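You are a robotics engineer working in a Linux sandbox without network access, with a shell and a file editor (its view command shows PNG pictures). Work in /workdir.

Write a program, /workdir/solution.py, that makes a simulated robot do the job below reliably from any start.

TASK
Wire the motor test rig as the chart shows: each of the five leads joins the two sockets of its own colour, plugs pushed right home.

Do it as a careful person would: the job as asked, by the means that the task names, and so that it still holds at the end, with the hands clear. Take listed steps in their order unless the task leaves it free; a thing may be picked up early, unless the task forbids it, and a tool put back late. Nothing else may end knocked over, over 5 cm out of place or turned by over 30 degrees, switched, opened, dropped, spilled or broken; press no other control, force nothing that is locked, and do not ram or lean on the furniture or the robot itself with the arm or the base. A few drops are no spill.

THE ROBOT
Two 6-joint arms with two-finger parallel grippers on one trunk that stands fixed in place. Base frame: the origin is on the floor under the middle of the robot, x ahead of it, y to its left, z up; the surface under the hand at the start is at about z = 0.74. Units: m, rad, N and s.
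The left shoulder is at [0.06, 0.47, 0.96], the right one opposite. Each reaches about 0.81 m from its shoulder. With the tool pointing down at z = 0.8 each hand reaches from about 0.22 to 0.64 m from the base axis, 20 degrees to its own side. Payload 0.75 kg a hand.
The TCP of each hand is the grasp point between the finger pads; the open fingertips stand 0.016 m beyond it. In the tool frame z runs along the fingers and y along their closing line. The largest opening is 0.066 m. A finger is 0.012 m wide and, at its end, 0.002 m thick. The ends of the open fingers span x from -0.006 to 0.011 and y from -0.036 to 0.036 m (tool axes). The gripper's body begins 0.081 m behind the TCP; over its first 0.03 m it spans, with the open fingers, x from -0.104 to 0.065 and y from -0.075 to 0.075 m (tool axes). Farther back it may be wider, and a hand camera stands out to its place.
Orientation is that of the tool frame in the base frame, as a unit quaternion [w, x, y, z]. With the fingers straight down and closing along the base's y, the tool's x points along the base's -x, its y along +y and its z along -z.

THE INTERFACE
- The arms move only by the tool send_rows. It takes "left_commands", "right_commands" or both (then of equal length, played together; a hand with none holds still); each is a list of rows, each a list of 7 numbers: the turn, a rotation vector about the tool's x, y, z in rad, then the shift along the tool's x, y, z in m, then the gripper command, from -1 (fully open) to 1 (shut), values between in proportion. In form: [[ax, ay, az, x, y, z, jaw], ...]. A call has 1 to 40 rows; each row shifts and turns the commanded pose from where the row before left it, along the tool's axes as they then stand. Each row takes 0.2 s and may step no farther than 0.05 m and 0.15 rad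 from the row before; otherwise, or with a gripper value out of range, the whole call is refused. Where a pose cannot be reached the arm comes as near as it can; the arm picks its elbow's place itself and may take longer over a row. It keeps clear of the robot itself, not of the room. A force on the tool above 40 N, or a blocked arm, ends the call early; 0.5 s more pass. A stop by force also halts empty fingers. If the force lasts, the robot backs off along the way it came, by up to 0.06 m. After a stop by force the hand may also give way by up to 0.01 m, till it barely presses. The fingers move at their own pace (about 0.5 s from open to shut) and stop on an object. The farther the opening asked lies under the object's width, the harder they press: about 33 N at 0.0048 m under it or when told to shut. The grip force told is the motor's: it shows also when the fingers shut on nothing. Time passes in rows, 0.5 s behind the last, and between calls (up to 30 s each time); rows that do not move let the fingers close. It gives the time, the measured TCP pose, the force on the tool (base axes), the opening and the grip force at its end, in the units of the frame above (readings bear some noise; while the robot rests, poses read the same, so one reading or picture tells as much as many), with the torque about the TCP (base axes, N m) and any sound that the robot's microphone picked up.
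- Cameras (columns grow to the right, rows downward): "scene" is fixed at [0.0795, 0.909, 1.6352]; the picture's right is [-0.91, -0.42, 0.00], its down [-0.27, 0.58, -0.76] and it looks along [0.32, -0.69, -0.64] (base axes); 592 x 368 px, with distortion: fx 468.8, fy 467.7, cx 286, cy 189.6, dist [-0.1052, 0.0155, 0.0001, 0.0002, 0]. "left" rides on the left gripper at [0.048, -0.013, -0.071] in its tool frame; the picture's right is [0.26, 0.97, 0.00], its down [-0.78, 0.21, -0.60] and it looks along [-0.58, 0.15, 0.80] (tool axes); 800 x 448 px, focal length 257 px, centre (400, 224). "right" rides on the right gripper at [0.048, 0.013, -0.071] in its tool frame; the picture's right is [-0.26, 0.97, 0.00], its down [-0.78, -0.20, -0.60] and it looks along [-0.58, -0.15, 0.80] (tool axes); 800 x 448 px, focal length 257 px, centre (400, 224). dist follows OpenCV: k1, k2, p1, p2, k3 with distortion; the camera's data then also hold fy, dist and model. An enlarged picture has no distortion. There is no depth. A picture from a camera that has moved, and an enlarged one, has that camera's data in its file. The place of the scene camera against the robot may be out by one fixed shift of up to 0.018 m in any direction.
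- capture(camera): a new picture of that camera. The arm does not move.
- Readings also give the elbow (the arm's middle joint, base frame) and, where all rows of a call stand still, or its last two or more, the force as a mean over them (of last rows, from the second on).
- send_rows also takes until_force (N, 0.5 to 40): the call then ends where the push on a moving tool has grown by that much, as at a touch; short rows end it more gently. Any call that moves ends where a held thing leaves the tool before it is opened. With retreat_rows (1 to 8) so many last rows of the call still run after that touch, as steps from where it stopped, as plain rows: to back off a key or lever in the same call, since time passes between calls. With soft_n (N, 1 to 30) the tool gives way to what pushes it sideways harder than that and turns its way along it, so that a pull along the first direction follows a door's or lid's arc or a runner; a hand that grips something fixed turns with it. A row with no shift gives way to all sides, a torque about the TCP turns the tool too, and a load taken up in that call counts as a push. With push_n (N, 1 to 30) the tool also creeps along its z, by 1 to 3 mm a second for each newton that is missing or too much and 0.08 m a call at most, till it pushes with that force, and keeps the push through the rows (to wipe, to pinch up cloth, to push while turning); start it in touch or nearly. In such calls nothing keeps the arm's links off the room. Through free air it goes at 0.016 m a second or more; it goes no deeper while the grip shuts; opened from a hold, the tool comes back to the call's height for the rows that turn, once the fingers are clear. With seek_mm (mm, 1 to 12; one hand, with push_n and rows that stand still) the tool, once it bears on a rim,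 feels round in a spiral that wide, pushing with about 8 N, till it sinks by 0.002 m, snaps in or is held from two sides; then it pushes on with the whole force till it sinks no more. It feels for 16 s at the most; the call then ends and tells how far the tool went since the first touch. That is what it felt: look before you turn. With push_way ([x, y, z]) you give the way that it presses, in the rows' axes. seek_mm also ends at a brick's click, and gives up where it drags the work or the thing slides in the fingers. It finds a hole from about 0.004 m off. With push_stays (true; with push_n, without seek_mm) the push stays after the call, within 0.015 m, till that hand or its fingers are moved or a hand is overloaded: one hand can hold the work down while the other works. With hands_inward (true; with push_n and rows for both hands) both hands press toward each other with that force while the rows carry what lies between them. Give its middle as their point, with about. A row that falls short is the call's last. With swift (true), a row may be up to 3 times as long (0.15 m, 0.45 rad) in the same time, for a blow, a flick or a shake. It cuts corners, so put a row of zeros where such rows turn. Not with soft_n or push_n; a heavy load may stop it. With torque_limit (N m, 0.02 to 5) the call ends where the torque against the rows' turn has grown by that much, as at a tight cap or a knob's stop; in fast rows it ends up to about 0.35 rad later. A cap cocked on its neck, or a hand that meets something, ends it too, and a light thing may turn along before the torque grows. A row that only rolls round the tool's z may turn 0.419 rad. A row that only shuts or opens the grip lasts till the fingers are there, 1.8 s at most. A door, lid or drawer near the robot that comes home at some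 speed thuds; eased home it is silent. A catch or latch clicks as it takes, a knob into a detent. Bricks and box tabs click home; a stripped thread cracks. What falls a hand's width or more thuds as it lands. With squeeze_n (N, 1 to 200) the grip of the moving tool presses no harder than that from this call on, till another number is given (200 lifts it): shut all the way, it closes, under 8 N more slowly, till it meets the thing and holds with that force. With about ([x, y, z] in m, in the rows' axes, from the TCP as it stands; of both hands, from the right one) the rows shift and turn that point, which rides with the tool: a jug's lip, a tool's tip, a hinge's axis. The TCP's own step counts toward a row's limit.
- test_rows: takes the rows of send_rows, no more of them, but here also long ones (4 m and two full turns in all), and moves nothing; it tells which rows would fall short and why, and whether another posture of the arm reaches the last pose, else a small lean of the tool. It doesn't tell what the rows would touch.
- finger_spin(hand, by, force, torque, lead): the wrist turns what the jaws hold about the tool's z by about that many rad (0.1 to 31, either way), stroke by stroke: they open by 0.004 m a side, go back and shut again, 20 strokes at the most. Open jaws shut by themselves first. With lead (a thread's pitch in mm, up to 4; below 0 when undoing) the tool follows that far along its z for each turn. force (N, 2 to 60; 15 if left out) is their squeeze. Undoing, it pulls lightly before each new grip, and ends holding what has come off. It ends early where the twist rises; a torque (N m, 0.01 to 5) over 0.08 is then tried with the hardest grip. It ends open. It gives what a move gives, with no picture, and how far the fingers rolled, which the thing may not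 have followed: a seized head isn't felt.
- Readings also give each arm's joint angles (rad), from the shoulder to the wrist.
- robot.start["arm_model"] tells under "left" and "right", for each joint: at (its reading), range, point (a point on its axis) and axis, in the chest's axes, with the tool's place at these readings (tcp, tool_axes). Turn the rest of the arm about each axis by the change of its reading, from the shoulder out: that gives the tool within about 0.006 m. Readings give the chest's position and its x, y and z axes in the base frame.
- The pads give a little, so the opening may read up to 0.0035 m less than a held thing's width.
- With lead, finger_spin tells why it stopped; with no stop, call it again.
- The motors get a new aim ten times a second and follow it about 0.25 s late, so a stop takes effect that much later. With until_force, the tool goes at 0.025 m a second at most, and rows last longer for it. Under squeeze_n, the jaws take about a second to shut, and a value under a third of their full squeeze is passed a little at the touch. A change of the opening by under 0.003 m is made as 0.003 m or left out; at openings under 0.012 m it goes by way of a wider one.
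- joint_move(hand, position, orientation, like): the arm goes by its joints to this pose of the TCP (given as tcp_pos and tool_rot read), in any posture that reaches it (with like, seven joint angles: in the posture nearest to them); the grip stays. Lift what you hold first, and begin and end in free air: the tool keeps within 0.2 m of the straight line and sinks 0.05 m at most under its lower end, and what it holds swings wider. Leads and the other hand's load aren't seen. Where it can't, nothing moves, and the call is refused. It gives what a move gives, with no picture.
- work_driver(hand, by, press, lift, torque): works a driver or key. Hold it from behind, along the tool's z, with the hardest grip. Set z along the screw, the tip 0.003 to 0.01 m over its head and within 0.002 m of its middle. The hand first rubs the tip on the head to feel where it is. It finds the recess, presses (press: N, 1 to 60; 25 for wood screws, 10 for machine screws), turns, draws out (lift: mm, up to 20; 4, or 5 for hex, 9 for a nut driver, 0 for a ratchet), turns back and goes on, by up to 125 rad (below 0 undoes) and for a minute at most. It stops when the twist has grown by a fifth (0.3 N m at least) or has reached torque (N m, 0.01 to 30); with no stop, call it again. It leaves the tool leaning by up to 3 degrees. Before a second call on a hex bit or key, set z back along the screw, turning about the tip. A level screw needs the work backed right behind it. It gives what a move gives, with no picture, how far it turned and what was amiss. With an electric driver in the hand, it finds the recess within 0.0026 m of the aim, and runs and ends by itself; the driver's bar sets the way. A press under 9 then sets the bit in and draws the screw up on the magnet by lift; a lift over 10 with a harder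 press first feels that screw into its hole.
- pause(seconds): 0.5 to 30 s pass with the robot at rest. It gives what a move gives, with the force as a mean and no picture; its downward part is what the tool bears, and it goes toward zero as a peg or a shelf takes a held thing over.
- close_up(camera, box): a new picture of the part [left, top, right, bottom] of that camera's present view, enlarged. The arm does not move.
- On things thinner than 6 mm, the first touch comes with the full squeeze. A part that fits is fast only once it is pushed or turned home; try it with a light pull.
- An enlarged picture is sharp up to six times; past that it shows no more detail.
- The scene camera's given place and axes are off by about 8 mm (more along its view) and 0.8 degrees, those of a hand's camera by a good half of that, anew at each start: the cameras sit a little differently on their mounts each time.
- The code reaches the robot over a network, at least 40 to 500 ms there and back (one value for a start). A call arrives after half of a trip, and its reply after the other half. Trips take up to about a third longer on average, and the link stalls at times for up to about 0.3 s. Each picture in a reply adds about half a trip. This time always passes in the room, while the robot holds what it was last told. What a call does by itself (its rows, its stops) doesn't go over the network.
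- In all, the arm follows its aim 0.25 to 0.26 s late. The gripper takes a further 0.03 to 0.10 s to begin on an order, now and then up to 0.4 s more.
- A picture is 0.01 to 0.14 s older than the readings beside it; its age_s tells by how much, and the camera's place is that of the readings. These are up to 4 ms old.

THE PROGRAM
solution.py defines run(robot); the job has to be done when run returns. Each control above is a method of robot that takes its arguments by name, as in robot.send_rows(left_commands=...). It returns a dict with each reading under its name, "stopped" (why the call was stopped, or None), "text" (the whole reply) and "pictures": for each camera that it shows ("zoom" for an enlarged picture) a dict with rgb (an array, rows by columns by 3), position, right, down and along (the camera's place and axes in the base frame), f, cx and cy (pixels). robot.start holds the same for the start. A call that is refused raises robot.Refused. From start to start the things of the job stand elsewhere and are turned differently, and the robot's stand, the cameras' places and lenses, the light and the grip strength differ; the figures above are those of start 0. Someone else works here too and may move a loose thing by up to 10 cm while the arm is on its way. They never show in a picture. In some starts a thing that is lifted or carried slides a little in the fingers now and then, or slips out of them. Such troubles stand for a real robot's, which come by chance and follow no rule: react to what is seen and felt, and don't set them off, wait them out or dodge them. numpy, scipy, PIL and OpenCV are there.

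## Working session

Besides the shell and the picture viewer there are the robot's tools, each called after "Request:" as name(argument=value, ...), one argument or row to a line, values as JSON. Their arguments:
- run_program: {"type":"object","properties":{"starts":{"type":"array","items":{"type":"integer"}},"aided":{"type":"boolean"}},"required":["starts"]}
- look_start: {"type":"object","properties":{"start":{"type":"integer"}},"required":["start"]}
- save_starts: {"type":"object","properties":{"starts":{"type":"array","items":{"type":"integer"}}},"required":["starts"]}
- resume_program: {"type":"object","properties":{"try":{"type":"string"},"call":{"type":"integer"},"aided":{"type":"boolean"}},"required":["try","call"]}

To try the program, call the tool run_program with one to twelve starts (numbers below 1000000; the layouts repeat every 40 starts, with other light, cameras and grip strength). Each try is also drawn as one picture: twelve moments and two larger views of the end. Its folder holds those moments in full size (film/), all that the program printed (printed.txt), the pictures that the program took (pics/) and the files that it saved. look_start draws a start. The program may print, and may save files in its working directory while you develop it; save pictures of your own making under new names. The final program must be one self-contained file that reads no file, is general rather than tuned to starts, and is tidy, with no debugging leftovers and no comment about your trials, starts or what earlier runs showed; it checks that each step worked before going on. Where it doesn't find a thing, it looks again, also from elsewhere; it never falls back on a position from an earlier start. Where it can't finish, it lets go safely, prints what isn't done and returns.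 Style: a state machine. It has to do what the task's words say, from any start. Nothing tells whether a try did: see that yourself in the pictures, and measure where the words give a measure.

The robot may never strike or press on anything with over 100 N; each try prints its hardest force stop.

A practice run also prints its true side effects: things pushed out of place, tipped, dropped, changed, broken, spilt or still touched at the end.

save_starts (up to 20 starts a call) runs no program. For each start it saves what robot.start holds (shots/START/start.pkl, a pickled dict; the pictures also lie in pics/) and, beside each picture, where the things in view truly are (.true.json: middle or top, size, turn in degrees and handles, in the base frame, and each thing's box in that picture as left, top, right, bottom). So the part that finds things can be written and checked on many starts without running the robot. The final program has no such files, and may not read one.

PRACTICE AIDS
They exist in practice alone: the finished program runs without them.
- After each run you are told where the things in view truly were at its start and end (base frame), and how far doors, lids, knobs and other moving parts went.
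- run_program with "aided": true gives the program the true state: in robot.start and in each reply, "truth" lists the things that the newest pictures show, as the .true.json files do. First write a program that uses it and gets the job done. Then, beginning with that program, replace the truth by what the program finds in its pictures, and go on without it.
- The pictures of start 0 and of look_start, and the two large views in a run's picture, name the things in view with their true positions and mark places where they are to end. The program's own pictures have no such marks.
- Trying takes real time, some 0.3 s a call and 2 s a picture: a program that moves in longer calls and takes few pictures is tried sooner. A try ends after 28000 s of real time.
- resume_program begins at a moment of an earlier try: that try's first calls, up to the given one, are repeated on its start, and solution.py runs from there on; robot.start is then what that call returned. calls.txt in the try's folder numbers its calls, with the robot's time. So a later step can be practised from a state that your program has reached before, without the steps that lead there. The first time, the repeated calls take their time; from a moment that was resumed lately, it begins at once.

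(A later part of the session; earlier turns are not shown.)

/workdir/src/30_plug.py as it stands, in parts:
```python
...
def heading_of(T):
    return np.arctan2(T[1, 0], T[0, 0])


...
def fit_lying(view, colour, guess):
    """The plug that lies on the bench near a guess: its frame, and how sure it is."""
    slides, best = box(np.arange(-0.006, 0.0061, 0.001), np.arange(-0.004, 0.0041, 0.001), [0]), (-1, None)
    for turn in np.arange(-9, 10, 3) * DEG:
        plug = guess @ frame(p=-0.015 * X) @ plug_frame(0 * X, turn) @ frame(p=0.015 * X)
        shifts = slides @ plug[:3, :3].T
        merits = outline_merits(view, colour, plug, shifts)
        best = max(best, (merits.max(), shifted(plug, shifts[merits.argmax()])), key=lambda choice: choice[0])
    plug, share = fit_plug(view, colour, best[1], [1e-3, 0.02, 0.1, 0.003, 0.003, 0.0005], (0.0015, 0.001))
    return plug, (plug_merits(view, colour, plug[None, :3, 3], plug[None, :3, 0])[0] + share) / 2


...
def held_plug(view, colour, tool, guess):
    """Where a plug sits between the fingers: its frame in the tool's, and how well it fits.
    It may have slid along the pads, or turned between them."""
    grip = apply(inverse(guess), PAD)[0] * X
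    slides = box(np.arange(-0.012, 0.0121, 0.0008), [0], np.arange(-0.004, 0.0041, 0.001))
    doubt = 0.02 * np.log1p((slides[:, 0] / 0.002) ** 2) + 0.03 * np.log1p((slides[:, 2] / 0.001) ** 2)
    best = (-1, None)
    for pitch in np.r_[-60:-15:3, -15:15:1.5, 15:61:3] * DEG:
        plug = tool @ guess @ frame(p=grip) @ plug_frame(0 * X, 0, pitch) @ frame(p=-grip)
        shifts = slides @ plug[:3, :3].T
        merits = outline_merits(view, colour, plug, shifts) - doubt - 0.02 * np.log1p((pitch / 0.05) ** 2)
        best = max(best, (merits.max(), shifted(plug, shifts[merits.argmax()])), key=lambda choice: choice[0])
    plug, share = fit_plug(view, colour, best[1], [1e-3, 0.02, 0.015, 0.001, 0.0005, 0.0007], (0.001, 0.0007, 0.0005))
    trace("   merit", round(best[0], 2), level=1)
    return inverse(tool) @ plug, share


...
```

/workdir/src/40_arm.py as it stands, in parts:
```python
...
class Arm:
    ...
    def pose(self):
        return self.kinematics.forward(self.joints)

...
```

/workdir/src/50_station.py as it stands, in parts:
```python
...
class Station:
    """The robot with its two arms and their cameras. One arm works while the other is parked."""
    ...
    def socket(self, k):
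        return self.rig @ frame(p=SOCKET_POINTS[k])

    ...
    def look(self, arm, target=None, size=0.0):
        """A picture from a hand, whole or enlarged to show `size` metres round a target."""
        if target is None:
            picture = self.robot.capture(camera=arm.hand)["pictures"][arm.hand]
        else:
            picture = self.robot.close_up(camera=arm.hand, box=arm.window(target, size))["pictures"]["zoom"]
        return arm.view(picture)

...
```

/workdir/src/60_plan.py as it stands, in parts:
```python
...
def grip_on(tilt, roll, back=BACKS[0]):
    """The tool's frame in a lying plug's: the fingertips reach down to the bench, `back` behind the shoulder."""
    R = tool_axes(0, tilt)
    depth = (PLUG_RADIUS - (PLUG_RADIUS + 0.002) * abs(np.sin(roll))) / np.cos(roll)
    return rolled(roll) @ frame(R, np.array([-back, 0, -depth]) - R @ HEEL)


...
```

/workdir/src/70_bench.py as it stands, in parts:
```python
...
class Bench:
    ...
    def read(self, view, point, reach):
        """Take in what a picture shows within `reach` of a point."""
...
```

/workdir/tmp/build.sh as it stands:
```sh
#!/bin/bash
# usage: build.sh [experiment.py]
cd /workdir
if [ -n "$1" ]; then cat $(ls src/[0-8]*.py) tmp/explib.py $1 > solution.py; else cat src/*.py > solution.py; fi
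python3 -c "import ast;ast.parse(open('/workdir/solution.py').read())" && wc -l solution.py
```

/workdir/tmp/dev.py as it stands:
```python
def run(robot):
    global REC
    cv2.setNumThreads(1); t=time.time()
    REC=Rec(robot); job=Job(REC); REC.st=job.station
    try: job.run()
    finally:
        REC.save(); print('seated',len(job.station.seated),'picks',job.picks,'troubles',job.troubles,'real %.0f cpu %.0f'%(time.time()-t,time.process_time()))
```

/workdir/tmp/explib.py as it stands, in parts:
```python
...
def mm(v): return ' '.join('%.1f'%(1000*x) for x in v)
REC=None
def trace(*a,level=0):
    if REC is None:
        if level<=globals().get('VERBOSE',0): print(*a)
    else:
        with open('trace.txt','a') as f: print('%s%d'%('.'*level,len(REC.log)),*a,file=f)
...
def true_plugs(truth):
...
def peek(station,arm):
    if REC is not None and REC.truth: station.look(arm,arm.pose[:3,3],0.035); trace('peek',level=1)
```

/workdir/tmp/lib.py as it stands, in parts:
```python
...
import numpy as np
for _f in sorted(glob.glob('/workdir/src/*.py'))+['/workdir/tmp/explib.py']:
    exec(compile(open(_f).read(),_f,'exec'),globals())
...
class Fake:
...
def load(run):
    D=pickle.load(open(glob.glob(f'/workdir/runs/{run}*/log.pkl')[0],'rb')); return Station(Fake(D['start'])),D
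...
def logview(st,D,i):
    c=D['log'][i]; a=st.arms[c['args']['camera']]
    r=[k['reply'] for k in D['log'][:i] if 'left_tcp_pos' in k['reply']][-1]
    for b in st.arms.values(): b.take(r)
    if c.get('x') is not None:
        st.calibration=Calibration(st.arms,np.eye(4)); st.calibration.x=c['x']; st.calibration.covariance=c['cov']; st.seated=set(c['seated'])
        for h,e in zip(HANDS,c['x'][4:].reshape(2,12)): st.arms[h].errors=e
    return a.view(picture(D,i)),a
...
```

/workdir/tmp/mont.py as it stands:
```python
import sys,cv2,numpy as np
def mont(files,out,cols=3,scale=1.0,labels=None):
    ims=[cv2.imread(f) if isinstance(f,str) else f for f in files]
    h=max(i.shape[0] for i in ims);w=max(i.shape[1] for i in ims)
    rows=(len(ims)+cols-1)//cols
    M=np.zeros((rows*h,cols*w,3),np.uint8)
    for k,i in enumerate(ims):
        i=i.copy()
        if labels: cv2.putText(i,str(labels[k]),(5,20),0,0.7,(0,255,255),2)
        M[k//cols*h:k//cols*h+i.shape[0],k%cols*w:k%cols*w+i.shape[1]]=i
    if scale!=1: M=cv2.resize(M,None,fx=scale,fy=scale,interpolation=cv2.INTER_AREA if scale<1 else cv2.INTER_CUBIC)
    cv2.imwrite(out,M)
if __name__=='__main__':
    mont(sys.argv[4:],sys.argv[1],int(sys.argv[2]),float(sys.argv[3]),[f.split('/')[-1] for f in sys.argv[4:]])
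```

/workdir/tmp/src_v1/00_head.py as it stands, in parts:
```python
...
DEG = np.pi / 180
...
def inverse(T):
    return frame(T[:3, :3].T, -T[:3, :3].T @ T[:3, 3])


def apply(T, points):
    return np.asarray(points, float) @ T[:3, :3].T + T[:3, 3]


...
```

```bash
cd /workdir; sed -i 's/\[0\]), (-1, None)/[0]), (-np.inf, None)/; s/    best = (-1, None)/    best = (-np.inf, None)/' src/30_plug.py; grep -n "(-1, None)" src/*.py
cat > tmp/tr.sh <<'E'
#!/bin/bash
# short trace of a run
grep -v '^\.' /workdir/runs/$1/trace.txt | grep -vE ' (sight|survey|scan) ' | sed -E 's/\[[0-9. ]*\]//; s/ +/ /g' | cut -c1-${2:-150}
E
chmod +x tmp/tr.sh; for r in 4 27 13 2; do echo "== $r"; tmp/tr.sh 015_start$r | grep -E 'push|MISS|gone|search|STOP|tow|lay'; done
cat > tmp/h3.py <<'E'
# estimates against the truth, for aided runs
exec(open('/workdir/tmp/lib.py').read())
E=[];F=[]
for d in sorted(glob.glob(f'runs/{sys.argv[1]}*/')):
    run=d.split('/')[1]; st,D=load(run+'/..'*0) if 0 else (None,None)
    D=pickle.load(open(d+'log.pkl','rb')); st=Station(Fake(D['start'])); cur=None
    for l in open(d+'trace.txt'):
        w=l.lstrip('.').split(); n=int(w[0])
        if w[1]=='take': cur=dict(colour=w[2],k=int(w[7]),tilt=int(w[9])*DEG)
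        elif w[1]=='grip': cur['back']=int(w[2])/1000
        elif w[1] in('line','peek'):
            v,a=logview(st,D,n-1); T=D['log'][n-1]['reply'].get('truth') or []
            ts=[t for t in T if t['name']==cur['colour']+' plug']
            if not ts: continue
            t=min(ts,key=lambda t:np.linalg.norm(t['centre']-a.pose[:3,3]))
            H,sh=held_plug(v,cur['colour'],a.pose,inverse(grip_on(cur['tilt'],0,cur['back']))); P=a.pose@H
            ax=true_plugs(T); ax=[p for c,p in ax if c==cur['colour']]
            off=apply(inverse(st.socket(cur['k']))@P,-0.011*X)
            print(run,n,w[1],a.hand[0],cur['k'],'est',mm(off),'pitch %.1f yaw %.1f'%(np.arcsin(P[2,0])/DEG,heading_of(P)/DEG),'| true',t['centre'],t.get('tilt'),t.get('foot_top_z'),t['yaw'],'hd',[round(heading_of(p)/DEG) for p in ax if np.linalg.norm(p[:3,3]-P[:3,3])<.02],'sock',mm(st.socket(cur['k'])[:3,3]))
E
python3 tmp/h3.py 015 | cut -c1-200
```

```text
src/20_rig.py:134:    axis, best = unit(middle - view.T[:3, 3]), (-1, None)
== 4
83 push 5.3/15 9.5/15 11.2/23 11.6/24 11.9/26 y17.0/18 snap 16.7 0.3 0.5
125 push 3.7/11 5.5/15 9.3/15 10.9/24 14.0/25 Z16.6/30 p17.3/26 y17.8/25 Y17.8/27 NO SNAP 17.4 0.5 -0.2
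160 push 5.5/10 10.5/14 12.4/23 17.0/21 snap 16.7 -0.1 -0.2
192 push 6.6/13 10.4/14 12.5/21 17.1/21 snap 17.0 0.2 0.1
225 push 5.9/13 10.2/18 11.5/22 16.2/16 snap 16.0 -0.1 -0.1
== 27
57 search black
92 push 5.8/15 10.4/12 12.1/25 16.3/21 snap 16.4 -0.7 0.9
127 push 5.2/10 10.0/15 12.4/25 16.7/22 snap 16.6 -1.0 0.7
162 push 9.2/12 10.5/18 11.3/19 15.7/22 snap 15.8 -0.4 0.3
== 13
81 push 5.1/15 8.8/10 10.2/23 11.4/20 11.8/26 y16.4/25 snap 16.3 -0.1 1.4
120 push 6.3/16 7.3/23 7.7/20 8.3/28 8.8/31 Y9.2/26 Z13.9/19 snap 13.8 0.1 2.6
153 push 6.2/11 10.7/17 12.4/23 16.6/22 snap 16.4 0.7 1.0
193 push 4.1/16 8.8/17 10.7/25 15.2/22 snap 15.2 0.1 1.3
226 push 5.9/13 10.2/13 12.4/22 17.2/14 snap 17.0 0.3 -0.3
== 2
78 push 8.9/13 10.9/19 12.1/25 16.0/25 snap 15.6 0.1 0.7
015_start13 66 line l 1 est -47.5 -0.3 1.1 pitch -0.5 yaw 0.1 | true [0.449, 0.179, 0.778] 91 [0.772, 0.784] 57.0 hd [0] sock 494.4 175.1 780.1
015_start13 79 peek l 1 est -16.4 0.5 0.5 pitch -2.3 yaw -1.3 | true [0.48, 0.18, 0.777] 91 [0.771, 0.784] 40.0 hd [0] sock 494.4 175.1 780.1
015_start13 104 line l 2 est -51.4 -1.1 1.9 pitch -1.2 yaw -0.5 | true [0.446, 0.096, 0.778] 90 [0.773, 0.784] -92.0 hd [0] sock 493.7 93.3 780.0
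015_start13 117 peek l 2 est -18.5 -1.1 0.7 pitch 0.6 yaw -1.3 | true [0.479, 0.097, 0.777] 92 [0.77, 0.784] -119.0 hd [0] sock 493.7 93.3 780.0
015_start13 142 line r 7 est -47.4 0.1 -0.0 pitch -0.2 yaw -0.8 | true [0.449, -0.154, 0.777] 90 [0.771, 0.783] 88.0 hd [0] sock 492.0 -157.8 780.0
015_start13 175 line l 5 est -60.6 -11.4 4.1 pitch -4.2 yaw -4.5 | true [0.437, -0.038, 0.781] 87 [0.772, 0.789] -99.0 hd [-5] sock 492.9 -29.9 780.2
015_start13 181 line l 5 est -47.4 0.4 1.3 pitch -1.5 yaw -0.3 | true [0.451, -0.026, 0.778] 92 [0.77, 0.786] -86.0 hd [0] sock 492.8 -29.9 780.4
015_start13 215 line r 8 est -48.9 0.0 0.2 pitch -0.1 yaw -0.8 | true [0.447, -0.195, 0.778] 90 [0.772, 0.783] -31.0 hd [0] sock 491.6 -199.0 780.3
015_start2 67 line l 1 est -47.8 -0.7 1.2 pitch -0.5 yaw 0.4 | true [0.499, 0.179, 0.779] 90 [0.773, 0.784] 83.0 hd [0] sock 536.9 179.3 779.1
015_start27 81 line r 6 est -46.6 -0.1 0.4 pitch -0.8 yaw 0.3 | true [0.4, -0.117, 0.778] 89 [0.773, 0.784] 150.0 hd [-16] sock 450.3 -109.2 780.9
015_start27 117 line r 8 est -46.8 -0.3 0.4 pitch -0.5 yaw -0.2 | true [0.399, -0.245, 0.779] 89 [0.773, 0.785] 99.0 hd [0] sock 451.5 -237.4 780.5
015_start27 150 line r 5 est -46.7 0.1 0.4 pitch -0.4 yaw 0.4 | true [0.4, -0.077, 0.778] 90 [0.772, 0.784] 163.0 hd [0] sock 449.7 -68.5 780.3
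015_start4 66 line l 5 est -47.8 0.9 1.6 pitch -2.5 yaw 0.6 | true [0.399, 0.026, 0.779] 88 [0.772, 0.786] -112.0 hd [2] sock 445.0 23.5 779.8
015_start4 81 peek l 5 est -17.6 0.2 2.3 pitch 2.0 yaw -2.2 | true [0.429, 0.025, 0.778] 89 [0.772, 0.785] -97.0 hd [-2] sock 445.0 23.5 779.8
015_start4 105 line r 7 est -48.0 -0.2 0.6 pitch 0.0 yaw -1.4 | true [0.398, -0.105, 0.779] 90 [0.773, 0.785] -95.0 hd [0] sock 444.6 -104.7 779.6
015_start4 120 peek r 7 est -12.3 1.0 0.4 pitch -0.6 yaw 1.5 | true [0.434, -0.104, 0.778] 89 [0.772, 0.785] -68.0 hd [2] sock 444.6 -104.7 779.6
015_start4 149 line l 2 est -45.8 -0.9 0.5 pitch -0.6 yaw -0.3 | true [0.4, 0.146, 0.778] 90 [0.772, 0.784] 86.0 hd [62] sock 445.4 146.3 779.3
015_start4 181 line l 1 est -46.7 0.9 0.1 pitch 3.7 yaw -0.1 | true [0.399, 0.23, 0.778] 94 [0.768, 0.787] -94.0 hd [0] sock 445.5 228.3 779.2
015_start4 213 line l 6 est -47.6 0.6 0.1 pitch 1.1 yaw -0.1 | true [0.399, -0.016, 0.778] 91 [0.77, 0.785] -85.0 hd [0] sock 444.8 -17.5 779.1
```

```bash
cd /workdir; sed -i 's/view.T\[:3, 3\]), (-1, None)/view.T[:3, 3]), (-np.inf, None)/' src/20_rig.py; python3 - <<'E'
s=open('/workdir/tmp/explib.py').read()
s=s.replace("""    if REC is not None and REC.truth: station.look(arm,arm.pose[:3,3],0.035); trace('peek',level=1)""","    pass")
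open('/workdir/tmp/explib.py','w').write(s)
E
tmp/build.sh tmp/dev.py
```

```text
1693 solution.py
```

Request:
run_program(
  starts=[4,27,13,2,1,3,5,6],
  aided=true,
)

```text
start 4: the program ran to its end; ended at 872 s after 569 calls; force stops 0; side effects: none; picture: runs/016_start4/film.png
truly, at the start (base frame, m): blue lead middle [0.226, 0.111, 0.745]; blue plug middle [0.247, 0.277, 0.746], turned 179.0 degrees; blue plug middle [0.222, -0.057, 0.746], turned 5.0 degrees; red lead middle [0.236, -0.014, 0.743]; red plug middle [0.264, 0.143, 0.746], turned -109.0 degrees; red plug middle [0.253, -0.18, 0.745], turned -172.0 degrees; green lead middle [0.32, 0.129, 0.742]; green plug middle [0.328, 0.298, 0.745], turned 178.0 degrees; green plug middle [0.314, -0.04, 0.745], turned -1.0 degrees; black lead middle [0.388, 0.1, 0.742]; black plug middle [0.368, 0.268, 0.745], turned -177.0 degrees; black plug middle [0.409, -0.068, 0.745], turned 9.0 degrees; yellow lead middle [0.386, -0.029, 0.744]; yellow plug middle [0.416, 0.137, 0.746], turned -125.0 degrees; yellow plug middle [0.369, -0.197, 0.745], turned -2.0 degrees; wiring chart middle [0.645, 0.04, 0.873], turned -90.0 degrees
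truly, at the end (base frame, m): blue lead middle [0.388, -0.045, 0.78]; blue plug middle [0.434, 0.065, 0.778], turned 90.0 degrees; blue plug middle [0.434, -0.185, 0.778], turned 86.0 degrees; red lead middle [0.389, 0.141, 0.779]; red plug middle [0.434, 0.269, 0.778], turned 97.0 degrees; red plug middle [0.434, 0.106, 0.778], turned 60.0 degrees; green lead middle [0.346, -0.078, 0.76]; green plug middle [0.434, -0.017, 0.778], turned -90.0 degrees; green plug middle [0.434, -0.145, 0.778], turned -90.0 degrees; black lead middle [0.381, 0.141, 0.765]; black plug middle [0.434, 0.229, 0.778], turned -91.0 degrees; black plug middle [0.434, 0.147, 0.778], turned 88.0 degrees; yellow lead middle [0.368, -0.006, 0.761]; yellow plug middle [0.434, 0.024, 0.778], turned -86.0 degrees; yellow plug middle [0.434, -0.104, 0.778], turned 104.0 degrees; clutch nut middle [0.26, -0.52, 0.746], turned -90.0 degrees
not done: socket 1 from the left (red, +) has no plug
seated 9 picks 11 troubles 0 real 970 cpu 22

start 27: the program ran to its end; ended at 635 s after 414 calls; force stops 0; side effects: none; picture: runs/016_start27/film.png
truly, at the start (base frame, m): blue lead middle [0.209, -0.076, 0.742]; blue plug middle [0.198, -0.245, 0.745], turned -4.0 degrees; red lead middle [0.251, 0.056, 0.742]; red plug middle [0.278, -0.111, 0.745], turned 11.0 degrees; green lead middle [0.391, -0.156, 0.742]; green plug middle [0.417, 0.011, 0.745], turned 173.0 degrees; green plug middle [0.366, -0.323, 0.745], turned -6.0 degrees; black lead middle [0.375, 0.022, 0.743]; black plug middle [0.344, 0.188, 0.745], turned -170.0 degrees; black plug middle [0.407, -0.144, 0.746], turned -79.0 degrees; yellow lead middle [0.335, -0.078, 0.743]; yellow plug middle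 [0.387, 0.082, 0.746], turned -101.0 degrees; yellow plug middle [0.283, -0.239, 0.745], turned -16.0 degrees; wiring chart middle [0.645, -0.086, 0.873], turned -90.0 degrees
truly, at the end (base frame, m): blue lead middle [0.294, -0.109, 0.754]; blue plug middle [0.434, -0.035, 0.778], turned -141.0 degrees; red lead middle [0.35, 0.087, 0.766]; red plug middle [0.434, 0.17, 0.778], turned -90.0 degrees; red plug middle [0.434, 0.006, 0.778], turned -89.0 degrees; green lead middle [0.39, -0.173, 0.755]; green plug middle [0.434, -0.117, 0.778], turned 110.0 degrees; green plug middle [0.434, -0.245, 0.778], turned -91.0 degrees; black lead middle [0.377, 0.043, 0.763]; black plug middle [0.434, 0.129, 0.778], turned -90.0 degrees; black plug middle [0.434, 0.047, 0.778], turned -89.0 degrees; yellow lead middle [0.369, -0.103, 0.765]; yellow plug middle [0.434, -0.076, 0.778], turned -71.0 degrees; yellow plug middle [0.434, -0.204, 0.778], turned 92.0 degrees; scrap tray middle [0.4, -0.525, 0.751], turned -90.0 degrees; clutch nut middle [0.26, -0.62, 0.746], turned -90.0 degrees
not done: socket 10 from the left (blue, A) has no plug
seated 9 picks 9 troubles 0 real 697 cpu 19

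start 13: the program ran to its end; ended at 684 s after 433 calls; force stops 0; side effects: none; picture: runs/016_start13/film.png
truly, at the start (base frame, m): blue lead middle [0.252, 0.033, 0.742]; blue plug middle [0.227, 0.2, 0.745], turned 9.0 degrees; blue plug middle [0.276, -0.134, 0.745], turned 8.0 degrees; red lead middle [0.325, -0.021, 0.742]; red plug middle [0.326, 0.147, 0.745], turned -96.0 degrees; red plug middle [0.312, -0.187, 0.745], turned -8.0 degrees; green lead middle [0.319, -0.008, 0.744]; green plug middle [0.272, 0.155, 0.745], turned 169.0 degrees; green plug middle [0.365, -0.171, 0.745], turned -26.0 degrees; black lead middle [0.458, 0.05, 0.742]; black plug middle [0.454, 0.219, 0.745], turned -179.0 degrees; black plug middle [0.463, -0.119, 0.745], turned 2.0 degrees; yellow lead middle [0.422, -0.048, 0.742]; yellow plug middle [0.418, 0.121, 0.745], turned 180.0 degrees; yellow plug middle [0.427, -0.217, 0.745], turned 3.0 degrees; wiring chart middle [0.695, -0.01, 0.873], turned -90.0 degrees
truly, at the end (base frame, m): blue lead middle [0.426, -0.113, 0.775]; blue plug middle [0.484, 0.015, 0.778], turned 93.0 degrees; blue plug middle [0.484, -0.236, 0.778], turned 92.0 degrees; red lead middle [0.399, 0.138, 0.767]; red plug middle [0.484, 0.221, 0.778], turned -73.0 degrees; red plug middle [0.484, 0.056, 0.778], turned 89.0 degrees; green lead middle [0.397, -0.13, 0.762]; green plug middle [0.484, -0.067, 0.778], turned -47.0 degrees; green plug middle [0.484, -0.195, 0.778], turned -106.0 degrees; black lead middle [0.406, 0.103, 0.766]; black plug middle [0.484, 0.179, 0.778], turned 79.0 degrees; black plug middle [0.484, 0.097, 0.778], turned -107.0 degrees; yellow lead middle [0.398, -0.091, 0.758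]; yellow plug middle [0.484, -0.026, 0.778], turned -90.0 degrees; yellow plug middle [0.484, -0.154, 0.778], turned 86.0 degrees; clutch nut middle [0.31, -0.57, 0.746], turned -90.0 degrees
seated 10 picks 10 troubles 0 real 687 cpu 18

start 2: the program ran to its end; ended at 808 s after 538 calls; force stops 5, the hardest at 40 N; side effects: none; picture: runs/016_start2/film.png
truly, at the start (base frame, m): blue lead middle [0.334, 0.013, 0.742]; blue plug middle [0.339, 0.182, 0.745], turned -1.0 degrees; blue plug middle [0.329, -0.156, 0.745], turned 75.0 degrees; red lead middle [0.372, -0.042, 0.742]; red plug middle [0.378, 0.127, 0.745], turned 172.0 degrees; red plug middle [0.366, -0.211, 0.745], turned 0.0 degrees; green lead middle [0.406, -0.046, 0.742]; green plug middle [0.407, 0.122, 0.745], turned 180.0 degrees; green plug middle [0.405, -0.215, 0.745], turned 1.0 degrees; black lead middle [0.476, 0.125, 0.742]; black plug middle [0.517, 0.288, 0.745], turned 165.0 degrees; black plug middle [0.436, -0.04, 0.745], turned -13.0 degrees; yellow lead middle [0.491, -0.068, 0.742]; yellow plug middle [0.509, 0.1, 0.745], turned 172.0 degrees; yellow plug middle [0.474, -0.236, 0.745], turned -5.0 degrees
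truly, at the end (base frame, m): blue lead middle [0.476, -0.113, 0.773]; blue plug middle [0.534, 0.014, 0.778], turned 91.0 degrees; blue plug middle [0.534, -0.236, 0.778], turned 105.0 degrees; red lead middle [0.45, 0.138, 0.764]; red plug middle [0.534, 0.221, 0.778], turned -67.0 degrees; red plug middle [0.533, 0.056, 0.778], turned 91.0 degrees; green lead middle [0.448, -0.126, 0.759]; green plug middle [0.534, -0.067, 0.778], turned 91.0 degrees; green plug middle [0.534, -0.195, 0.778], turned 143.0 degrees; black lead middle [0.446, 0.141, 0.758]; black plug middle [0.534, 0.18, 0.778], turned 87.0 degrees; black plug middle [0.534, 0.097, 0.778], turned 93.0 degrees; yellow lead middle [0.459, -0.058, 0.751]; yellow plug middle [0.522, 0.078, 0.745], turned -46.0 degrees; yellow plug middle [0.534, -0.154, 0.778], turned 86.0 degrees; clutch nut middle [0.36, -0.57, 0.746], turned -90.0 degrees
push: stopped in row 4 (right hand): the force on the tool passed its limit at 40 N (the readings are from after the stop); the commanded pose is now the measured one
push: stopped in row 2 (right hand): the force on the tool passed its limit at 40 N (the readings are from after the stop); the commanded pose is now the measured one
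push: stopped in row 2 (right hand): the force on the tool passed its limit at 40 N (the readings are from after the stop); the commanded pose is now the measured one
take: stopped in row 2 (left hand): the force on the tool passed its limit at 40 N (the readings are from after the stop); the commanded pose is now the measured one
push: stopped in row 3 (left hand): the force on the tool passed its limit at 40 N (the readings are from after the stop); the commanded pose is now the measured one
not done: socket 6 from the left (yellow, B) has no plug
seated 9 picks 15 troubles 1 real 811 cpu 22

start 1: the program ran to its end; ended at 762 s after 403 calls; force stops 0; side effects: none; picture: runs/016_start1/film.png
truly, at the start (base frame, m): blue lead middle [0.282, -0.1, 0.742]; blue plug middle [0.269, 0.068, 0.745], turned 5.0 degrees; blue plug middle [0.294, -0.269, 0.745], turned 4.0 degrees; red lead middle [0.298, 0.036, 0.742]; red plug middle [0.287, 0.205, 0.745], turned 178.0 degrees; red plug middle [0.308, -0.133, 0.745], turned 6.0 degrees; green lead middle [0.47, -0.08, 0.742]; green plug middle [0.459, 0.089, 0.745], turned -178.0 degrees; green plug middle [0.483, -0.248, 0.745], turned 4.0 degrees; black lead middle [0.447, 0.04, 0.743]; black plug middle [0.412, 0.206, 0.745], turned -173.0 degrees; black plug middle [0.487, -0.124, 0.746], turned -77.0 degrees; yellow lead middle [0.385, -0.023, 0.742]; yellow plug middle [0.348, 0.141, 0.745], turned -169.0 degrees; yellow plug middle [0.424, -0.188, 0.745], turned 14.0 degrees
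truly, at the end (base frame, m): blue lead middle [0.426, -0.163, 0.775]; blue plug middle [0.484, -0.035, 0.778], turned 97.0 degrees; blue plug middle [0.484, -0.286, 0.778], turned 92.0 degrees; red lead middle [0.4, 0.089, 0.764]; red plug middle [0.484, 0.171, 0.778], turned -68.0 degrees; red plug middle [0.484, 0.007, 0.778], turned 89.0 degrees; green lead middle [0.454, -0.137, 0.752]; green plug middle [0.484, -0.117, 0.778], turned 89.0 degrees; green plug middle [0.484, -0.257, 0.746], turned 176.0 degrees; black lead middle [0.41, 0.027, 0.754]; black plug middle [0.484, 0.13, 0.778], turned 132.0 degrees; black plug middle [0.454, -0.124, 0.745], turned 28.0 degrees; yellow lead middle [0.407, -0.145, 0.76]; yellow plug middle [0.484, -0.076, 0.778], turned -90.0 degrees; yellow plug middle [0.484, -0.204, 0.778], turned -114.0 degrees; scrap tray middle [0.45, -0.525, 0.751], turned -90.0 degrees
not done: socket 3 from the left (black, -) has no plug
not done: socket 9 from the left (green, C) has no plug
seated 8 picks 8 troubles 0 real 690 cpu 19

start 3: the program ran to its end; ended at 904 s after 482 calls; force stops 0; side effects: none; picture: runs/016_start3/film.png
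truly, at the start (base frame, m): blue lead middle [0.271, -0.007, 0.742]; blue plug middle [0.293, 0.161, 0.745], turned -7.0 degrees; blue plug middle [0.25, -0.174, 0.745], turned -72.0 degrees; red lead middle [0.331, 0.078, 0.742]; red plug middle [0.342, 0.247, 0.745], turned 170.0 degrees; red plug middle [0.32, -0.091, 0.745], turned -2.0 degrees; green lead middle [0.483, -0.15, 0.742]; green plug middle [0.485, 0.019, 0.745], turned 180.0 degrees; green plug middle [0.482, -0.319, 0.745], turned 1.0 degrees; black lead middle [0.415, 0.098, 0.742]; black plug middle [0.432, 0.266, 0.745], turned 176.0 degrees; black plug middle [0.398, -0.071, 0.745], turned -1.0 degrees; yellow lead middle [0.423, -0.068, 0.743]; yellow plug middle [0.404, 0.1, 0.746], turned -71.0 degrees; yellow plug middle [0.438, -0.237, 0.745], turned 13.0 degrees; wiring chart middle [0.695, -0.018, 0.873], turned -89.0 degrees
truly, at the end (base frame, m): blue lead middle [0.426, -0.112, 0.771]; blue plug middle [0.484, 0.015, 0.778], turned -89.0 degrees; blue plug middle [0.484, -0.236, 0.778], turned -90.0 degrees; red lead middle [0.435, 0.097, 0.774]; red plug middle [0.483, 0.22, 0.778], turned 91.0 degrees; red plug middle [0.484, 0.056, 0.778], turned 92.0 degrees; green lead middle [0.483, -0.15, 0.742]; green plug middle [0.488, 0.019, 0.745], turned 178.0 degrees; green plug middle [0.482, -0.319, 0.745], turned 1.0 degrees; black lead middle [0.413, 0.108, 0.76]; black plug middle [0.484, 0.179, 0.778], turned 78.0 degrees; black plug middle [0.484, 0.097, 0.778], turned -133.0 degrees; yellow lead middle [0.41, -0.046, 0.757]; yellow plug middle [0.447, 0.026, 0.763], turned -116.0 degrees; yellow plug middle [0.484, -0.154, 0.778], turned 82.0 degrees; clutch nut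 middle [0.31, -0.57, 0.746], turned -90.0 degrees
carry: the arm is held back
not done: socket 6 from the left (yellow, B) has no plug
not done: socket 7 from the left (green, C) has no plug
not done: socket 9 from the left (green, C) has no plug
seated 7 picks 25 troubles 1 real 891 cpu 29

start 5: the program ran to its end; ended at 813 s after 435 calls; force stops 0; side effects: none; picture: runs/016_start5/film.png
truly, at the start (base frame, m): blue lead middle [0.275, -0.099, 0.742]; blue plug middle [0.275, 0.07, 0.745], turned 1.0 degrees; blue plug middle [0.275, -0.268, 0.745], turned 0.0 degrees; red lead middle [0.317, 0.046, 0.742]; red plug middle [0.328, 0.214, 0.745], turned 171.0 degrees; red plug middle [0.307, -0.123, 0.745], turned -1.0 degrees; green lead middle [0.335, -0.101, 0.742]; green plug middle [0.357, 0.067, 0.745], turned 173.0 degrees; green plug middle [0.315, -0.269, 0.745], turned -6.0 degrees; black lead middle [0.39, 0.093, 0.742]; black plug middle [0.389, 0.261, 0.745], turned 180.0 degrees; black plug middle [0.392, -0.077, 0.745], turned 2.0 degrees; yellow lead middle [0.409, -0.013, 0.742]; yellow plug middle [0.418, 0.156, 0.745], turned 158.0 degrees; yellow plug middle [0.389, -0.181, 0.745], turned -43.0 degrees; wiring chart middle [0.695, -0.01, 0.873], turned -90.0 degrees
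truly, at the end (base frame, m): blue lead middle [0.427, -0.113, 0.778]; blue plug middle [0.484, 0.015, 0.778], turned 92.0 degrees; blue plug middle [0.484, -0.236, 0.778], turned -176.0 degrees; red lead middle [0.4, 0.139, 0.765]; red plug middle [0.484, 0.221, 0.778], turned 86.0 degrees; red plug middle [0.484, 0.056, 0.778], turned 88.0 degrees; green lead middle [0.408, -0.105, 0.77]; green plug middle [0.483, -0.067, 0.778], turned 87.0 degrees; green plug middle [0.484, -0.195, 0.778], turned 172.0 degrees; black lead middle [0.395, 0.137, 0.761]; black plug middle [0.484, 0.18, 0.778], turned -18.0 degrees; black plug middle [0.484, 0.097, 0.778], turned -88.0 degrees; yellow lead middle [0.403, -0.063, 0.768]; yellow plug middle [0.484, -0.026, 0.778], turned -90.0 degrees; yellow plug middle [0.484, -0.154, 0.778], turned -90.0 degrees; clutch nut middle [0.31, -0.57, 0.746], turned -90.0 degrees
let_go: the arm fell short
seated 10 picks 11 troubles 1 real 789 cpu 19

start 6: the program ran to its end; ended at 629 s after 413 calls; force stops 1, the hardest at 43 N; side effects: none; picture: runs/016_start6/film.png
truly, at the start (base frame, m): blue lead middle [0.267, -0.185, 0.742]; blue plug middle [0.276, -0.016, 0.745], turned -3.0 degrees; blue plug middle [0.258, -0.353, 0.745], turned -3.0 degrees; red lead middle [0.319, -0.165, 0.742]; red plug middle [0.308, 0.003, 0.745], turned 178.0 degrees; red plug middle [0.331, -0.334, 0.745], turned 6.0 degrees; green lead middle [0.439, -0.233, 0.743]; green plug middle [0.476, -0.068, 0.746], turned -40.0 degrees; green plug middle [0.403, -0.398, 0.745], turned 168.0 degrees; black lead middle [0.421, -0.041, 0.742]; black plug middle [0.464, 0.122, 0.745], turned 165.0 degrees; black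 plug middle [0.38, -0.205, 0.745], turned -14.0 degrees; yellow lead middle [0.467, -0.154, 0.742]; yellow plug middle [0.459, 0.014, 0.745], turned -179.0 degrees; yellow plug middle [0.476, -0.323, 0.745], turned 5.0 degrees; scrap tray middle [0.45, -0.575, 0.751], turned -90.0 degrees
truly, at the end (base frame, m): blue lead middle [0.426, -0.214, 0.774]; blue plug middle [0.484, -0.085, 0.778], turned -124.0 degrees; blue plug middle [0.484, -0.336, 0.778], turned 91.0 degrees; red lead middle [0.399, 0.037, 0.764]; red plug middle [0.484, 0.121, 0.778], turned -83.0 degrees; red plug middle [0.484, -0.044, 0.778], turned -90.0 degrees; green lead middle [0.398, -0.232, 0.759]; green plug middle [0.484, -0.167, 0.778], turned 89.0 degrees; green plug middle [0.484, -0.295, 0.778], turned 91.0 degrees; black lead middle [0.395, 0.036, 0.76]; black plug middle [0.484, 0.08, 0.778], turned -91.0 degrees; black plug middle [0.484, -0.003, 0.778], turned -89.0 degrees; yellow lead middle [0.398, -0.195, 0.758]; yellow plug middle [0.484, -0.126, 0.778], turned 91.0 degrees; yellow plug middle [0.484, -0.254, 0.778], turned 90.0 degrees; scrap tray middle [0.45, -0.575, 0.751], turned -90.0 degrees
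take: stopped in row 3 (right hand): the force on the tool passed its limit at 43 N (the readings are from after the stop); the commanded pose is now the measured one
seated 10 picks 11 troubles 1 real 672 cpu 18
```

```bash
cd /workdir; tmp/tr.sh 016_start3 110 | grep -vE ' (in|socket|line) ' | cut -c1-100 | head -75; echo; tmp/tr.sh 016_start1 110 | grep -E 'take|gone|search|lay|tow|END'
```

```text
52 take black 429.7 265.6 85 -> 1 left 22 -8 
60 grip 19 off -1.8 2.5 2.5 w 0.0098
77 push 5.2/15 9.6/13 11.8/24 16.1/23 snap 16.0 0.2 0.9
83 take black 401.1 -60.6 -101 -> 2 left 22 8 
91 grip 19 off 0.4 0.6 1.7 w 0.0098
108 push 8.7/12 11.1/21 16.0/17 snap 16.0 -1.2 0.7
115 take yellow 441.1 -229.6 -85 -> 7 right 17 8 
123 grip 19 off -1.4 0.7 -0.0 w 0.0098
139 MISS -3.2 0.1 0.4 |0.6 0.5 -0.4 |0.7 0.5 -0.5 |0.9 0.7 -0.5 |0.9 0.7 -0.7 |1.1 1.0 -0.6
159 push 6.0/11 9.2/20 10.1/26 10.7/29 11.9/34 Z16.4/21 snap 16.3 0.5 2.4
172 take red 338.8 244.7 87 -> 0 left 22 0 
180 grip 19 off -1.1 0.9 1.4 w 0.0098
195 MISS -4.1 0.9 0.2 |-1.2 -1.1 -0.6 |-1.0 -1.0 -0.6 |-0.9 -1.1 -0.6 |-0.7 -0.9 -0.7 |-0.6 -0.9 -0.
213 push 7.6/7 9.4/20 10.8/24 15.2/23 snap 14.8 -0.3 0.4
220 take red 317.7 -22.5 -98 -> 3 left 22 0 
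229 grip 19 off -0.9 0.7 0.2 w 0.0098
247 push 8.4/14 10.7/23 12.2/21 16.0/24 snap 15.9 -0.7 0.7
253 take yellow 380.4 102.2 103 -> 5 left 17 0 
261 grip 27 off 1.2 -3.1 1.0 w 0.0098
270 search yellow
272 take yellow 451.1 37.9 12 -> 5 right 32 8 
276 gone
276 search yellow
278 take yellow 451.3 35.6 13 -> 5 right 32 8 
281 gone
281 search yellow
283 take yellow 451.4 35.3 13 -> 5 right 32 8 
286 gone
286 search yellow
288 take yellow 451.5 34.9 13 -> 5 right 32 8 
291 gone
291 search yellow
293 take yellow 450.9 35.2 12 -> 5 right 32 8 
296 gone
296 search yellow
298 take yellow 451.3 35.7 12 -> 5 right 32 8 
301 gone
301 search yellow
303 take yellow 451.0 35.2 12 -> 5 right 32 8 
306 gone
306 search yellow
308 take yellow 451.0 35.4 12 -> 5 right 32 8 
311 gone
311 search yellow
313 take yellow 451.3 35.3 13 -> 5 right 32 8 
316 gone
316 search yellow
318 take yellow 451.1 35.1 12 -> 5 right 32 8 
321 gone
321 search yellow
323 take yellow 450.9 35.3 12 -> 5 right 32 8 
326 gone
326 search yellow
328 take yellow 451.0 35.2 12 -> 5 right 32 8 
331 gone
331 search yellow
333 take yellow 451.2 35.2 12 -> 5 right 32 8 
336 gone
336 search yellow
338 take yellow 450.9 35.3 12 -> 5 right 32 8 
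341 gone
341 search yellow
343 take yellow 450.8 35.3 12 -> 5 right 32 8 
346 gone
346 search yellow
348 take yellow 450.9 35.3 12 -> 5 right 32 8 
351 gone
351 search yellow
353 take yellow 451.5 35.3 12 -> 5 right 32 8 
356 gone
356 search yellow
392 take blue 290.2 158.9 83 -> 4 left 22 0 
401 grip 19 off -1.5 1.3 0.5 w 0.0098
419 push 7.5/13 10.0/21 11.2/26 15.8/24 snap 15.5 -0.2 0.4
426 take blue 249.3 -175.7 -107 -> 9 right 17 -16 

59 search black
97 take yellow 423.7 -185.6 -77 -> 7 right 22 0 
132 take yellow 347.5 51.3 92 -> 5 right 27 0 
166 take green 460.2 84.0 94 -> 6 right 22 -24 
201 take black 399.4 196.0 96 -> 1 left 22 0 
236 take blue 293.1 -265.5 -86 -> 9 right 22 0 
270 take blue 277.5 -58.1 105 -> 4 right 22 0 
305 take red 288.0 198.7 93 -> 0 left 22 8 
341 take red 311.6 -74.8 -102 -> 3 left 27 8 
403 END [0, 1, 3, 4, 5, 6, 7, 9] picks 8 troubles 0
```

View /workdir/runs/016_start3/film.png

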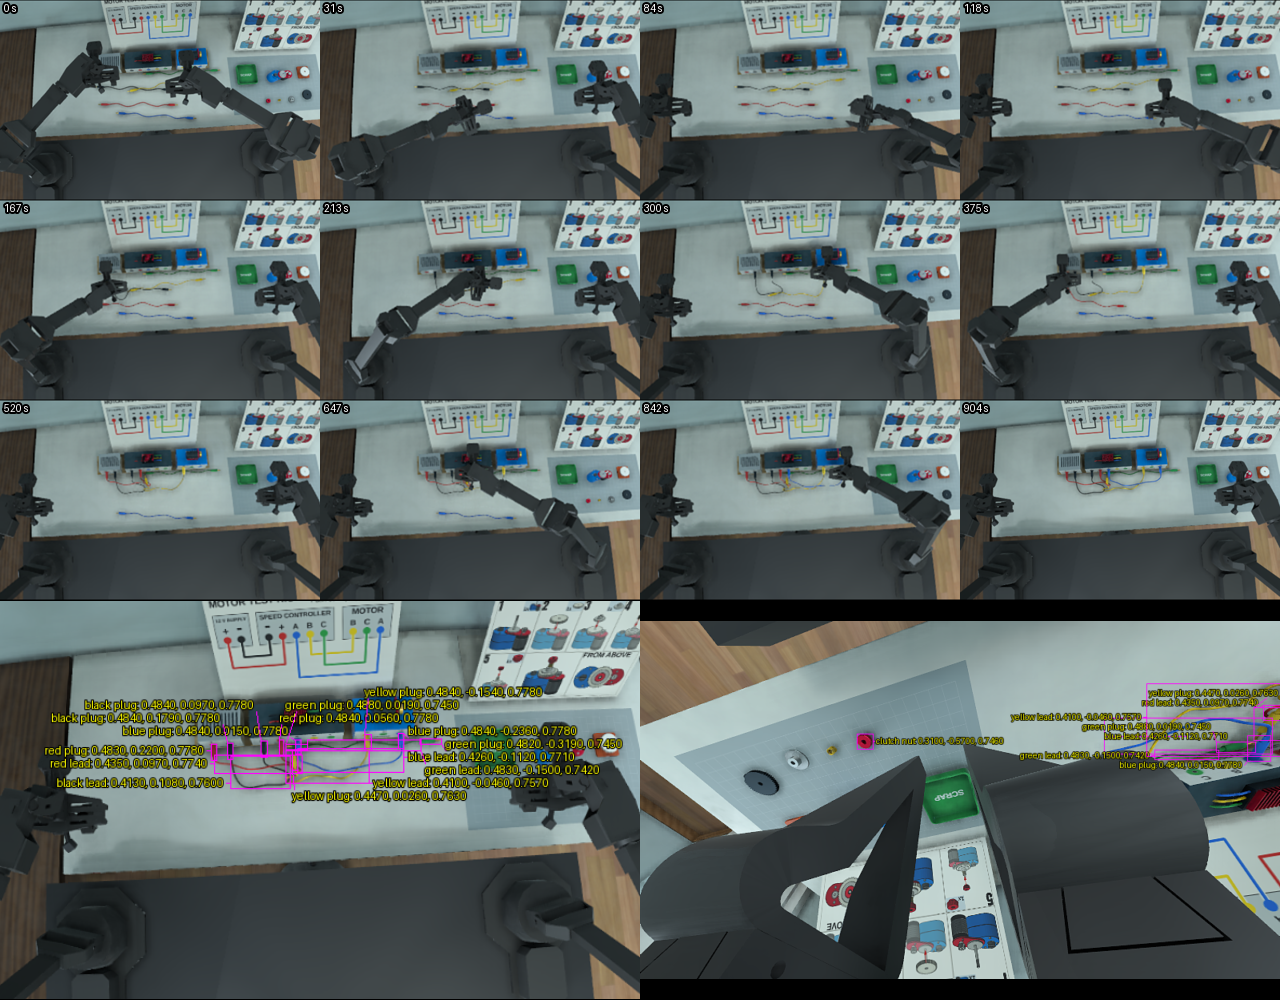

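```bash
cd /workdir; tmp/tr.sh 016_start27 120 | grep -E 'blue|tow|END'; grep -E 'saw blue' runs/016_start27/trace.txt | tail -3; echo == 4; tmp/tr.sh 016_start4 120 | awk '$1>330' | grep -vE ' (in|line|grip) ' | head -32; echo == 2;  tmp/tr.sh 016_start2 130 | grep -E 'take|push|STOP|lay|MISS|gone' | sed 's/stops so far.*stopped in//' | cut -c1-125 | head -42; echo == 6; tmp/tr.sh 016_start6 100 | grep -B2 -A2 STOP;  echo == 5; tmp/tr.sh 016_start5 200 | grep -B3 -A1 STOP
```

```text
293 tow 228.4 229.8 747.9 349.4 -163.8 819.3
352 take blue 223.5 95.2 87 -> 4 right 22 24 
414 END [0, 1, 2, 3, 4, 5, 6, 7, 8] picks 9 troubles 0
.317   saw blue 223.7 97.1 87 0.82
.352   saw blue 223.5 95.2 87 0.99
.356   saw blue 222.4 93.5 87 1.01
== 4
349 push 6.3/9 9.3/13 10.6/23 11.1/27 15.0/22 snap 14.8 -0.1 1.0
353 socket 1.0 0.84 1.0 -0.0
356 take red 270.6 10.3 -103 -> 3 left 22 0 
384 push 5.0/16 8.7/13 10.5/20 11.8/25 15.7/23 snap 15.4 0.2 0.9
388 socket 0.98 0.85 0.0 0.8
390 take blue 291.4 160.3 -128 -> 9 left 22 0 relay 
399 lay 290.3 0.0 0
408 take blue 300.4 4.6 -23 -> 9 right 22 8 
436 push 5.8/11 9.9/12 11.4/19 14.1/19 16.5/27 snap 16.2 0.0 0.4
440 socket 0.68 0.94 -2.0 0.6
444 socket 0.34 0.2 8.0 7.6
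447 socket 0.83 0.84 -1.0 -0.2
450 socket 0.79 0.85 0.0 0.2
453 socket 1.0 0.81 -2.0 -1.1
456 socket 1.0 0.81 -2.0 -0.9
459 socket 1.0 0.97 0.0 0.7
462 socket 1.0 0.84 -1.0 0.8
466 socket 1.0 0.81 -2.0 -1.2
469 socket 1.0 0.76 -2.0 -1.1
472 socket 0.47 0.8 -2.0 -1.2
472 search red
504 search red
536 search red
569 END [1, 2, 3, 4, 5, 6, 7, 8, 9] picks 11 troubles 0
== 2
52 take black 508.7 284.5 76 -> 1 left 22 -8 
77 push 6.3/17 11.1/16 12.6/25 16.9/24 snap 16.4 0.2 1.0
83 take black 417.5 -80.3 -84 -> 2 left 27 8 
108 push 6.4/9 10.1/17 12.2/19 16.7/22 snap 16.3 0.2 0.7
115 take yellow 467.0 -233.1 -96 -> 7 right 17 8 
142 push 5.0/18 9.4/19 11.7/27 16.0/22 snap 15.6 -0.1 0.4
148 take green 398.2 -212.1 -90 -> 8 right 22 0 
174 push 5.1/14 9.5/11 11.7/24 16.1/22 snap 16.1 0.2 -0.1
181 take green 404.9 66.8 83 -> 6 right 27 -8 
211 push 3.5/15 5.2/18 8.9/21 10.0/29 11.8/30 Y16.4/23 snap 15.9 -0.6 1.5
218 take red 370.3 124.1 88 -> 0 left 17 0 
245 push 4.7/13 8.4/13 10.4/23 11.3/29 15.2/29 snap 14.9 0.5 1.7
266 take red 356.6 -25.9 -100 -> 3 left 22 8 
293 push 5.1/17 9.6/18 11.7/23 16.3/26 snap 15.7 -0.0 1.4
300 take blue 322.3 -152.3 -91 -> 9 right 17 0 
332 STOP  row 4 (right hand): the force on the tool passed its limit at 40 N (the
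333 push 6.2/16 11.3/18 12.6/35 12.5/37 12.7/25 NO SNAP 11.8 -0.6 -0.8
340 STOP  row 2 (right hand): the force on the tool passed its limit at 40 N (the
341 push 12.2/27 12.3/21 12.3/39 12.5/26 NO SNAP 12.0 -0.9 -0.5
350 STOP  row 2 (right hand): the force on the tool passed its limit at 40 N (the
351 push 11.9/20 12.0/22 12.1/32 12.2/28 12.3/40 y12.4/39 NO SNAP 11.9 -0.6 -0.7
366 push 10.8/18 11.6/18 12.3/26 16.2/27 snap 16.0 0.2 -0.9
381 take blue 334.4 -1.3 107 -> 4 right 27 0 
409 push 5.8/20 9.8/19 11.3/26 12.0/25 16.2/25 snap 15.5 -1.1 0.4
416 take yellow 500.2 91.8 56 -> 5 left 17 -8 
428 take yellow 501.4 90.8 54 -> 5 left 22 -16 
434 STOP  row 2 (left hand): the force on the tool passed its limit at 40 N (the 
439 take yellow 501.2 90.8 54 -> 5 left 22 -16 
451 take yellow 507.2 79.2 47 -> 5 left 27 -32 
484 STOP  row 3 (left hand): the force on the tool passed its limit at 40 N (the 
485 push 12.0/19 14.4/23 14.7/26 14.8/35 15.0/37 Y15.7/25 NO SNAP 15.2 -0.5 0.3
== 6
278 search yellow
280 take yellow 477.0 -366.4 -58 -> 7 right 32 16 
281 STOP stops so far: 1, the hardest at 43 N | stopped in row 3 (right hand): the force on the tool
286 take yellow 477.0 -366.3 -58 -> 7 right 27 16 
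294 grip 16 off -0.0 0.1 1.5 w 0.0096
== 5
288 socket 0.96 0.82 0.0 -0.2
290 take black 390.6 -71.6 -70 -> 2 left 27 0 
298 grip 19 off 4.8 -1.6 8.7 w 0.0025
298 STOP left hand out of reach, approached as far as the arm can: row 1 (row 1: the arm can't take that pose from this posture; short by 0.0 m and 0.052 rad)
306 take black 394.0 -68.9 -74 -> 2 left 32 0 
```

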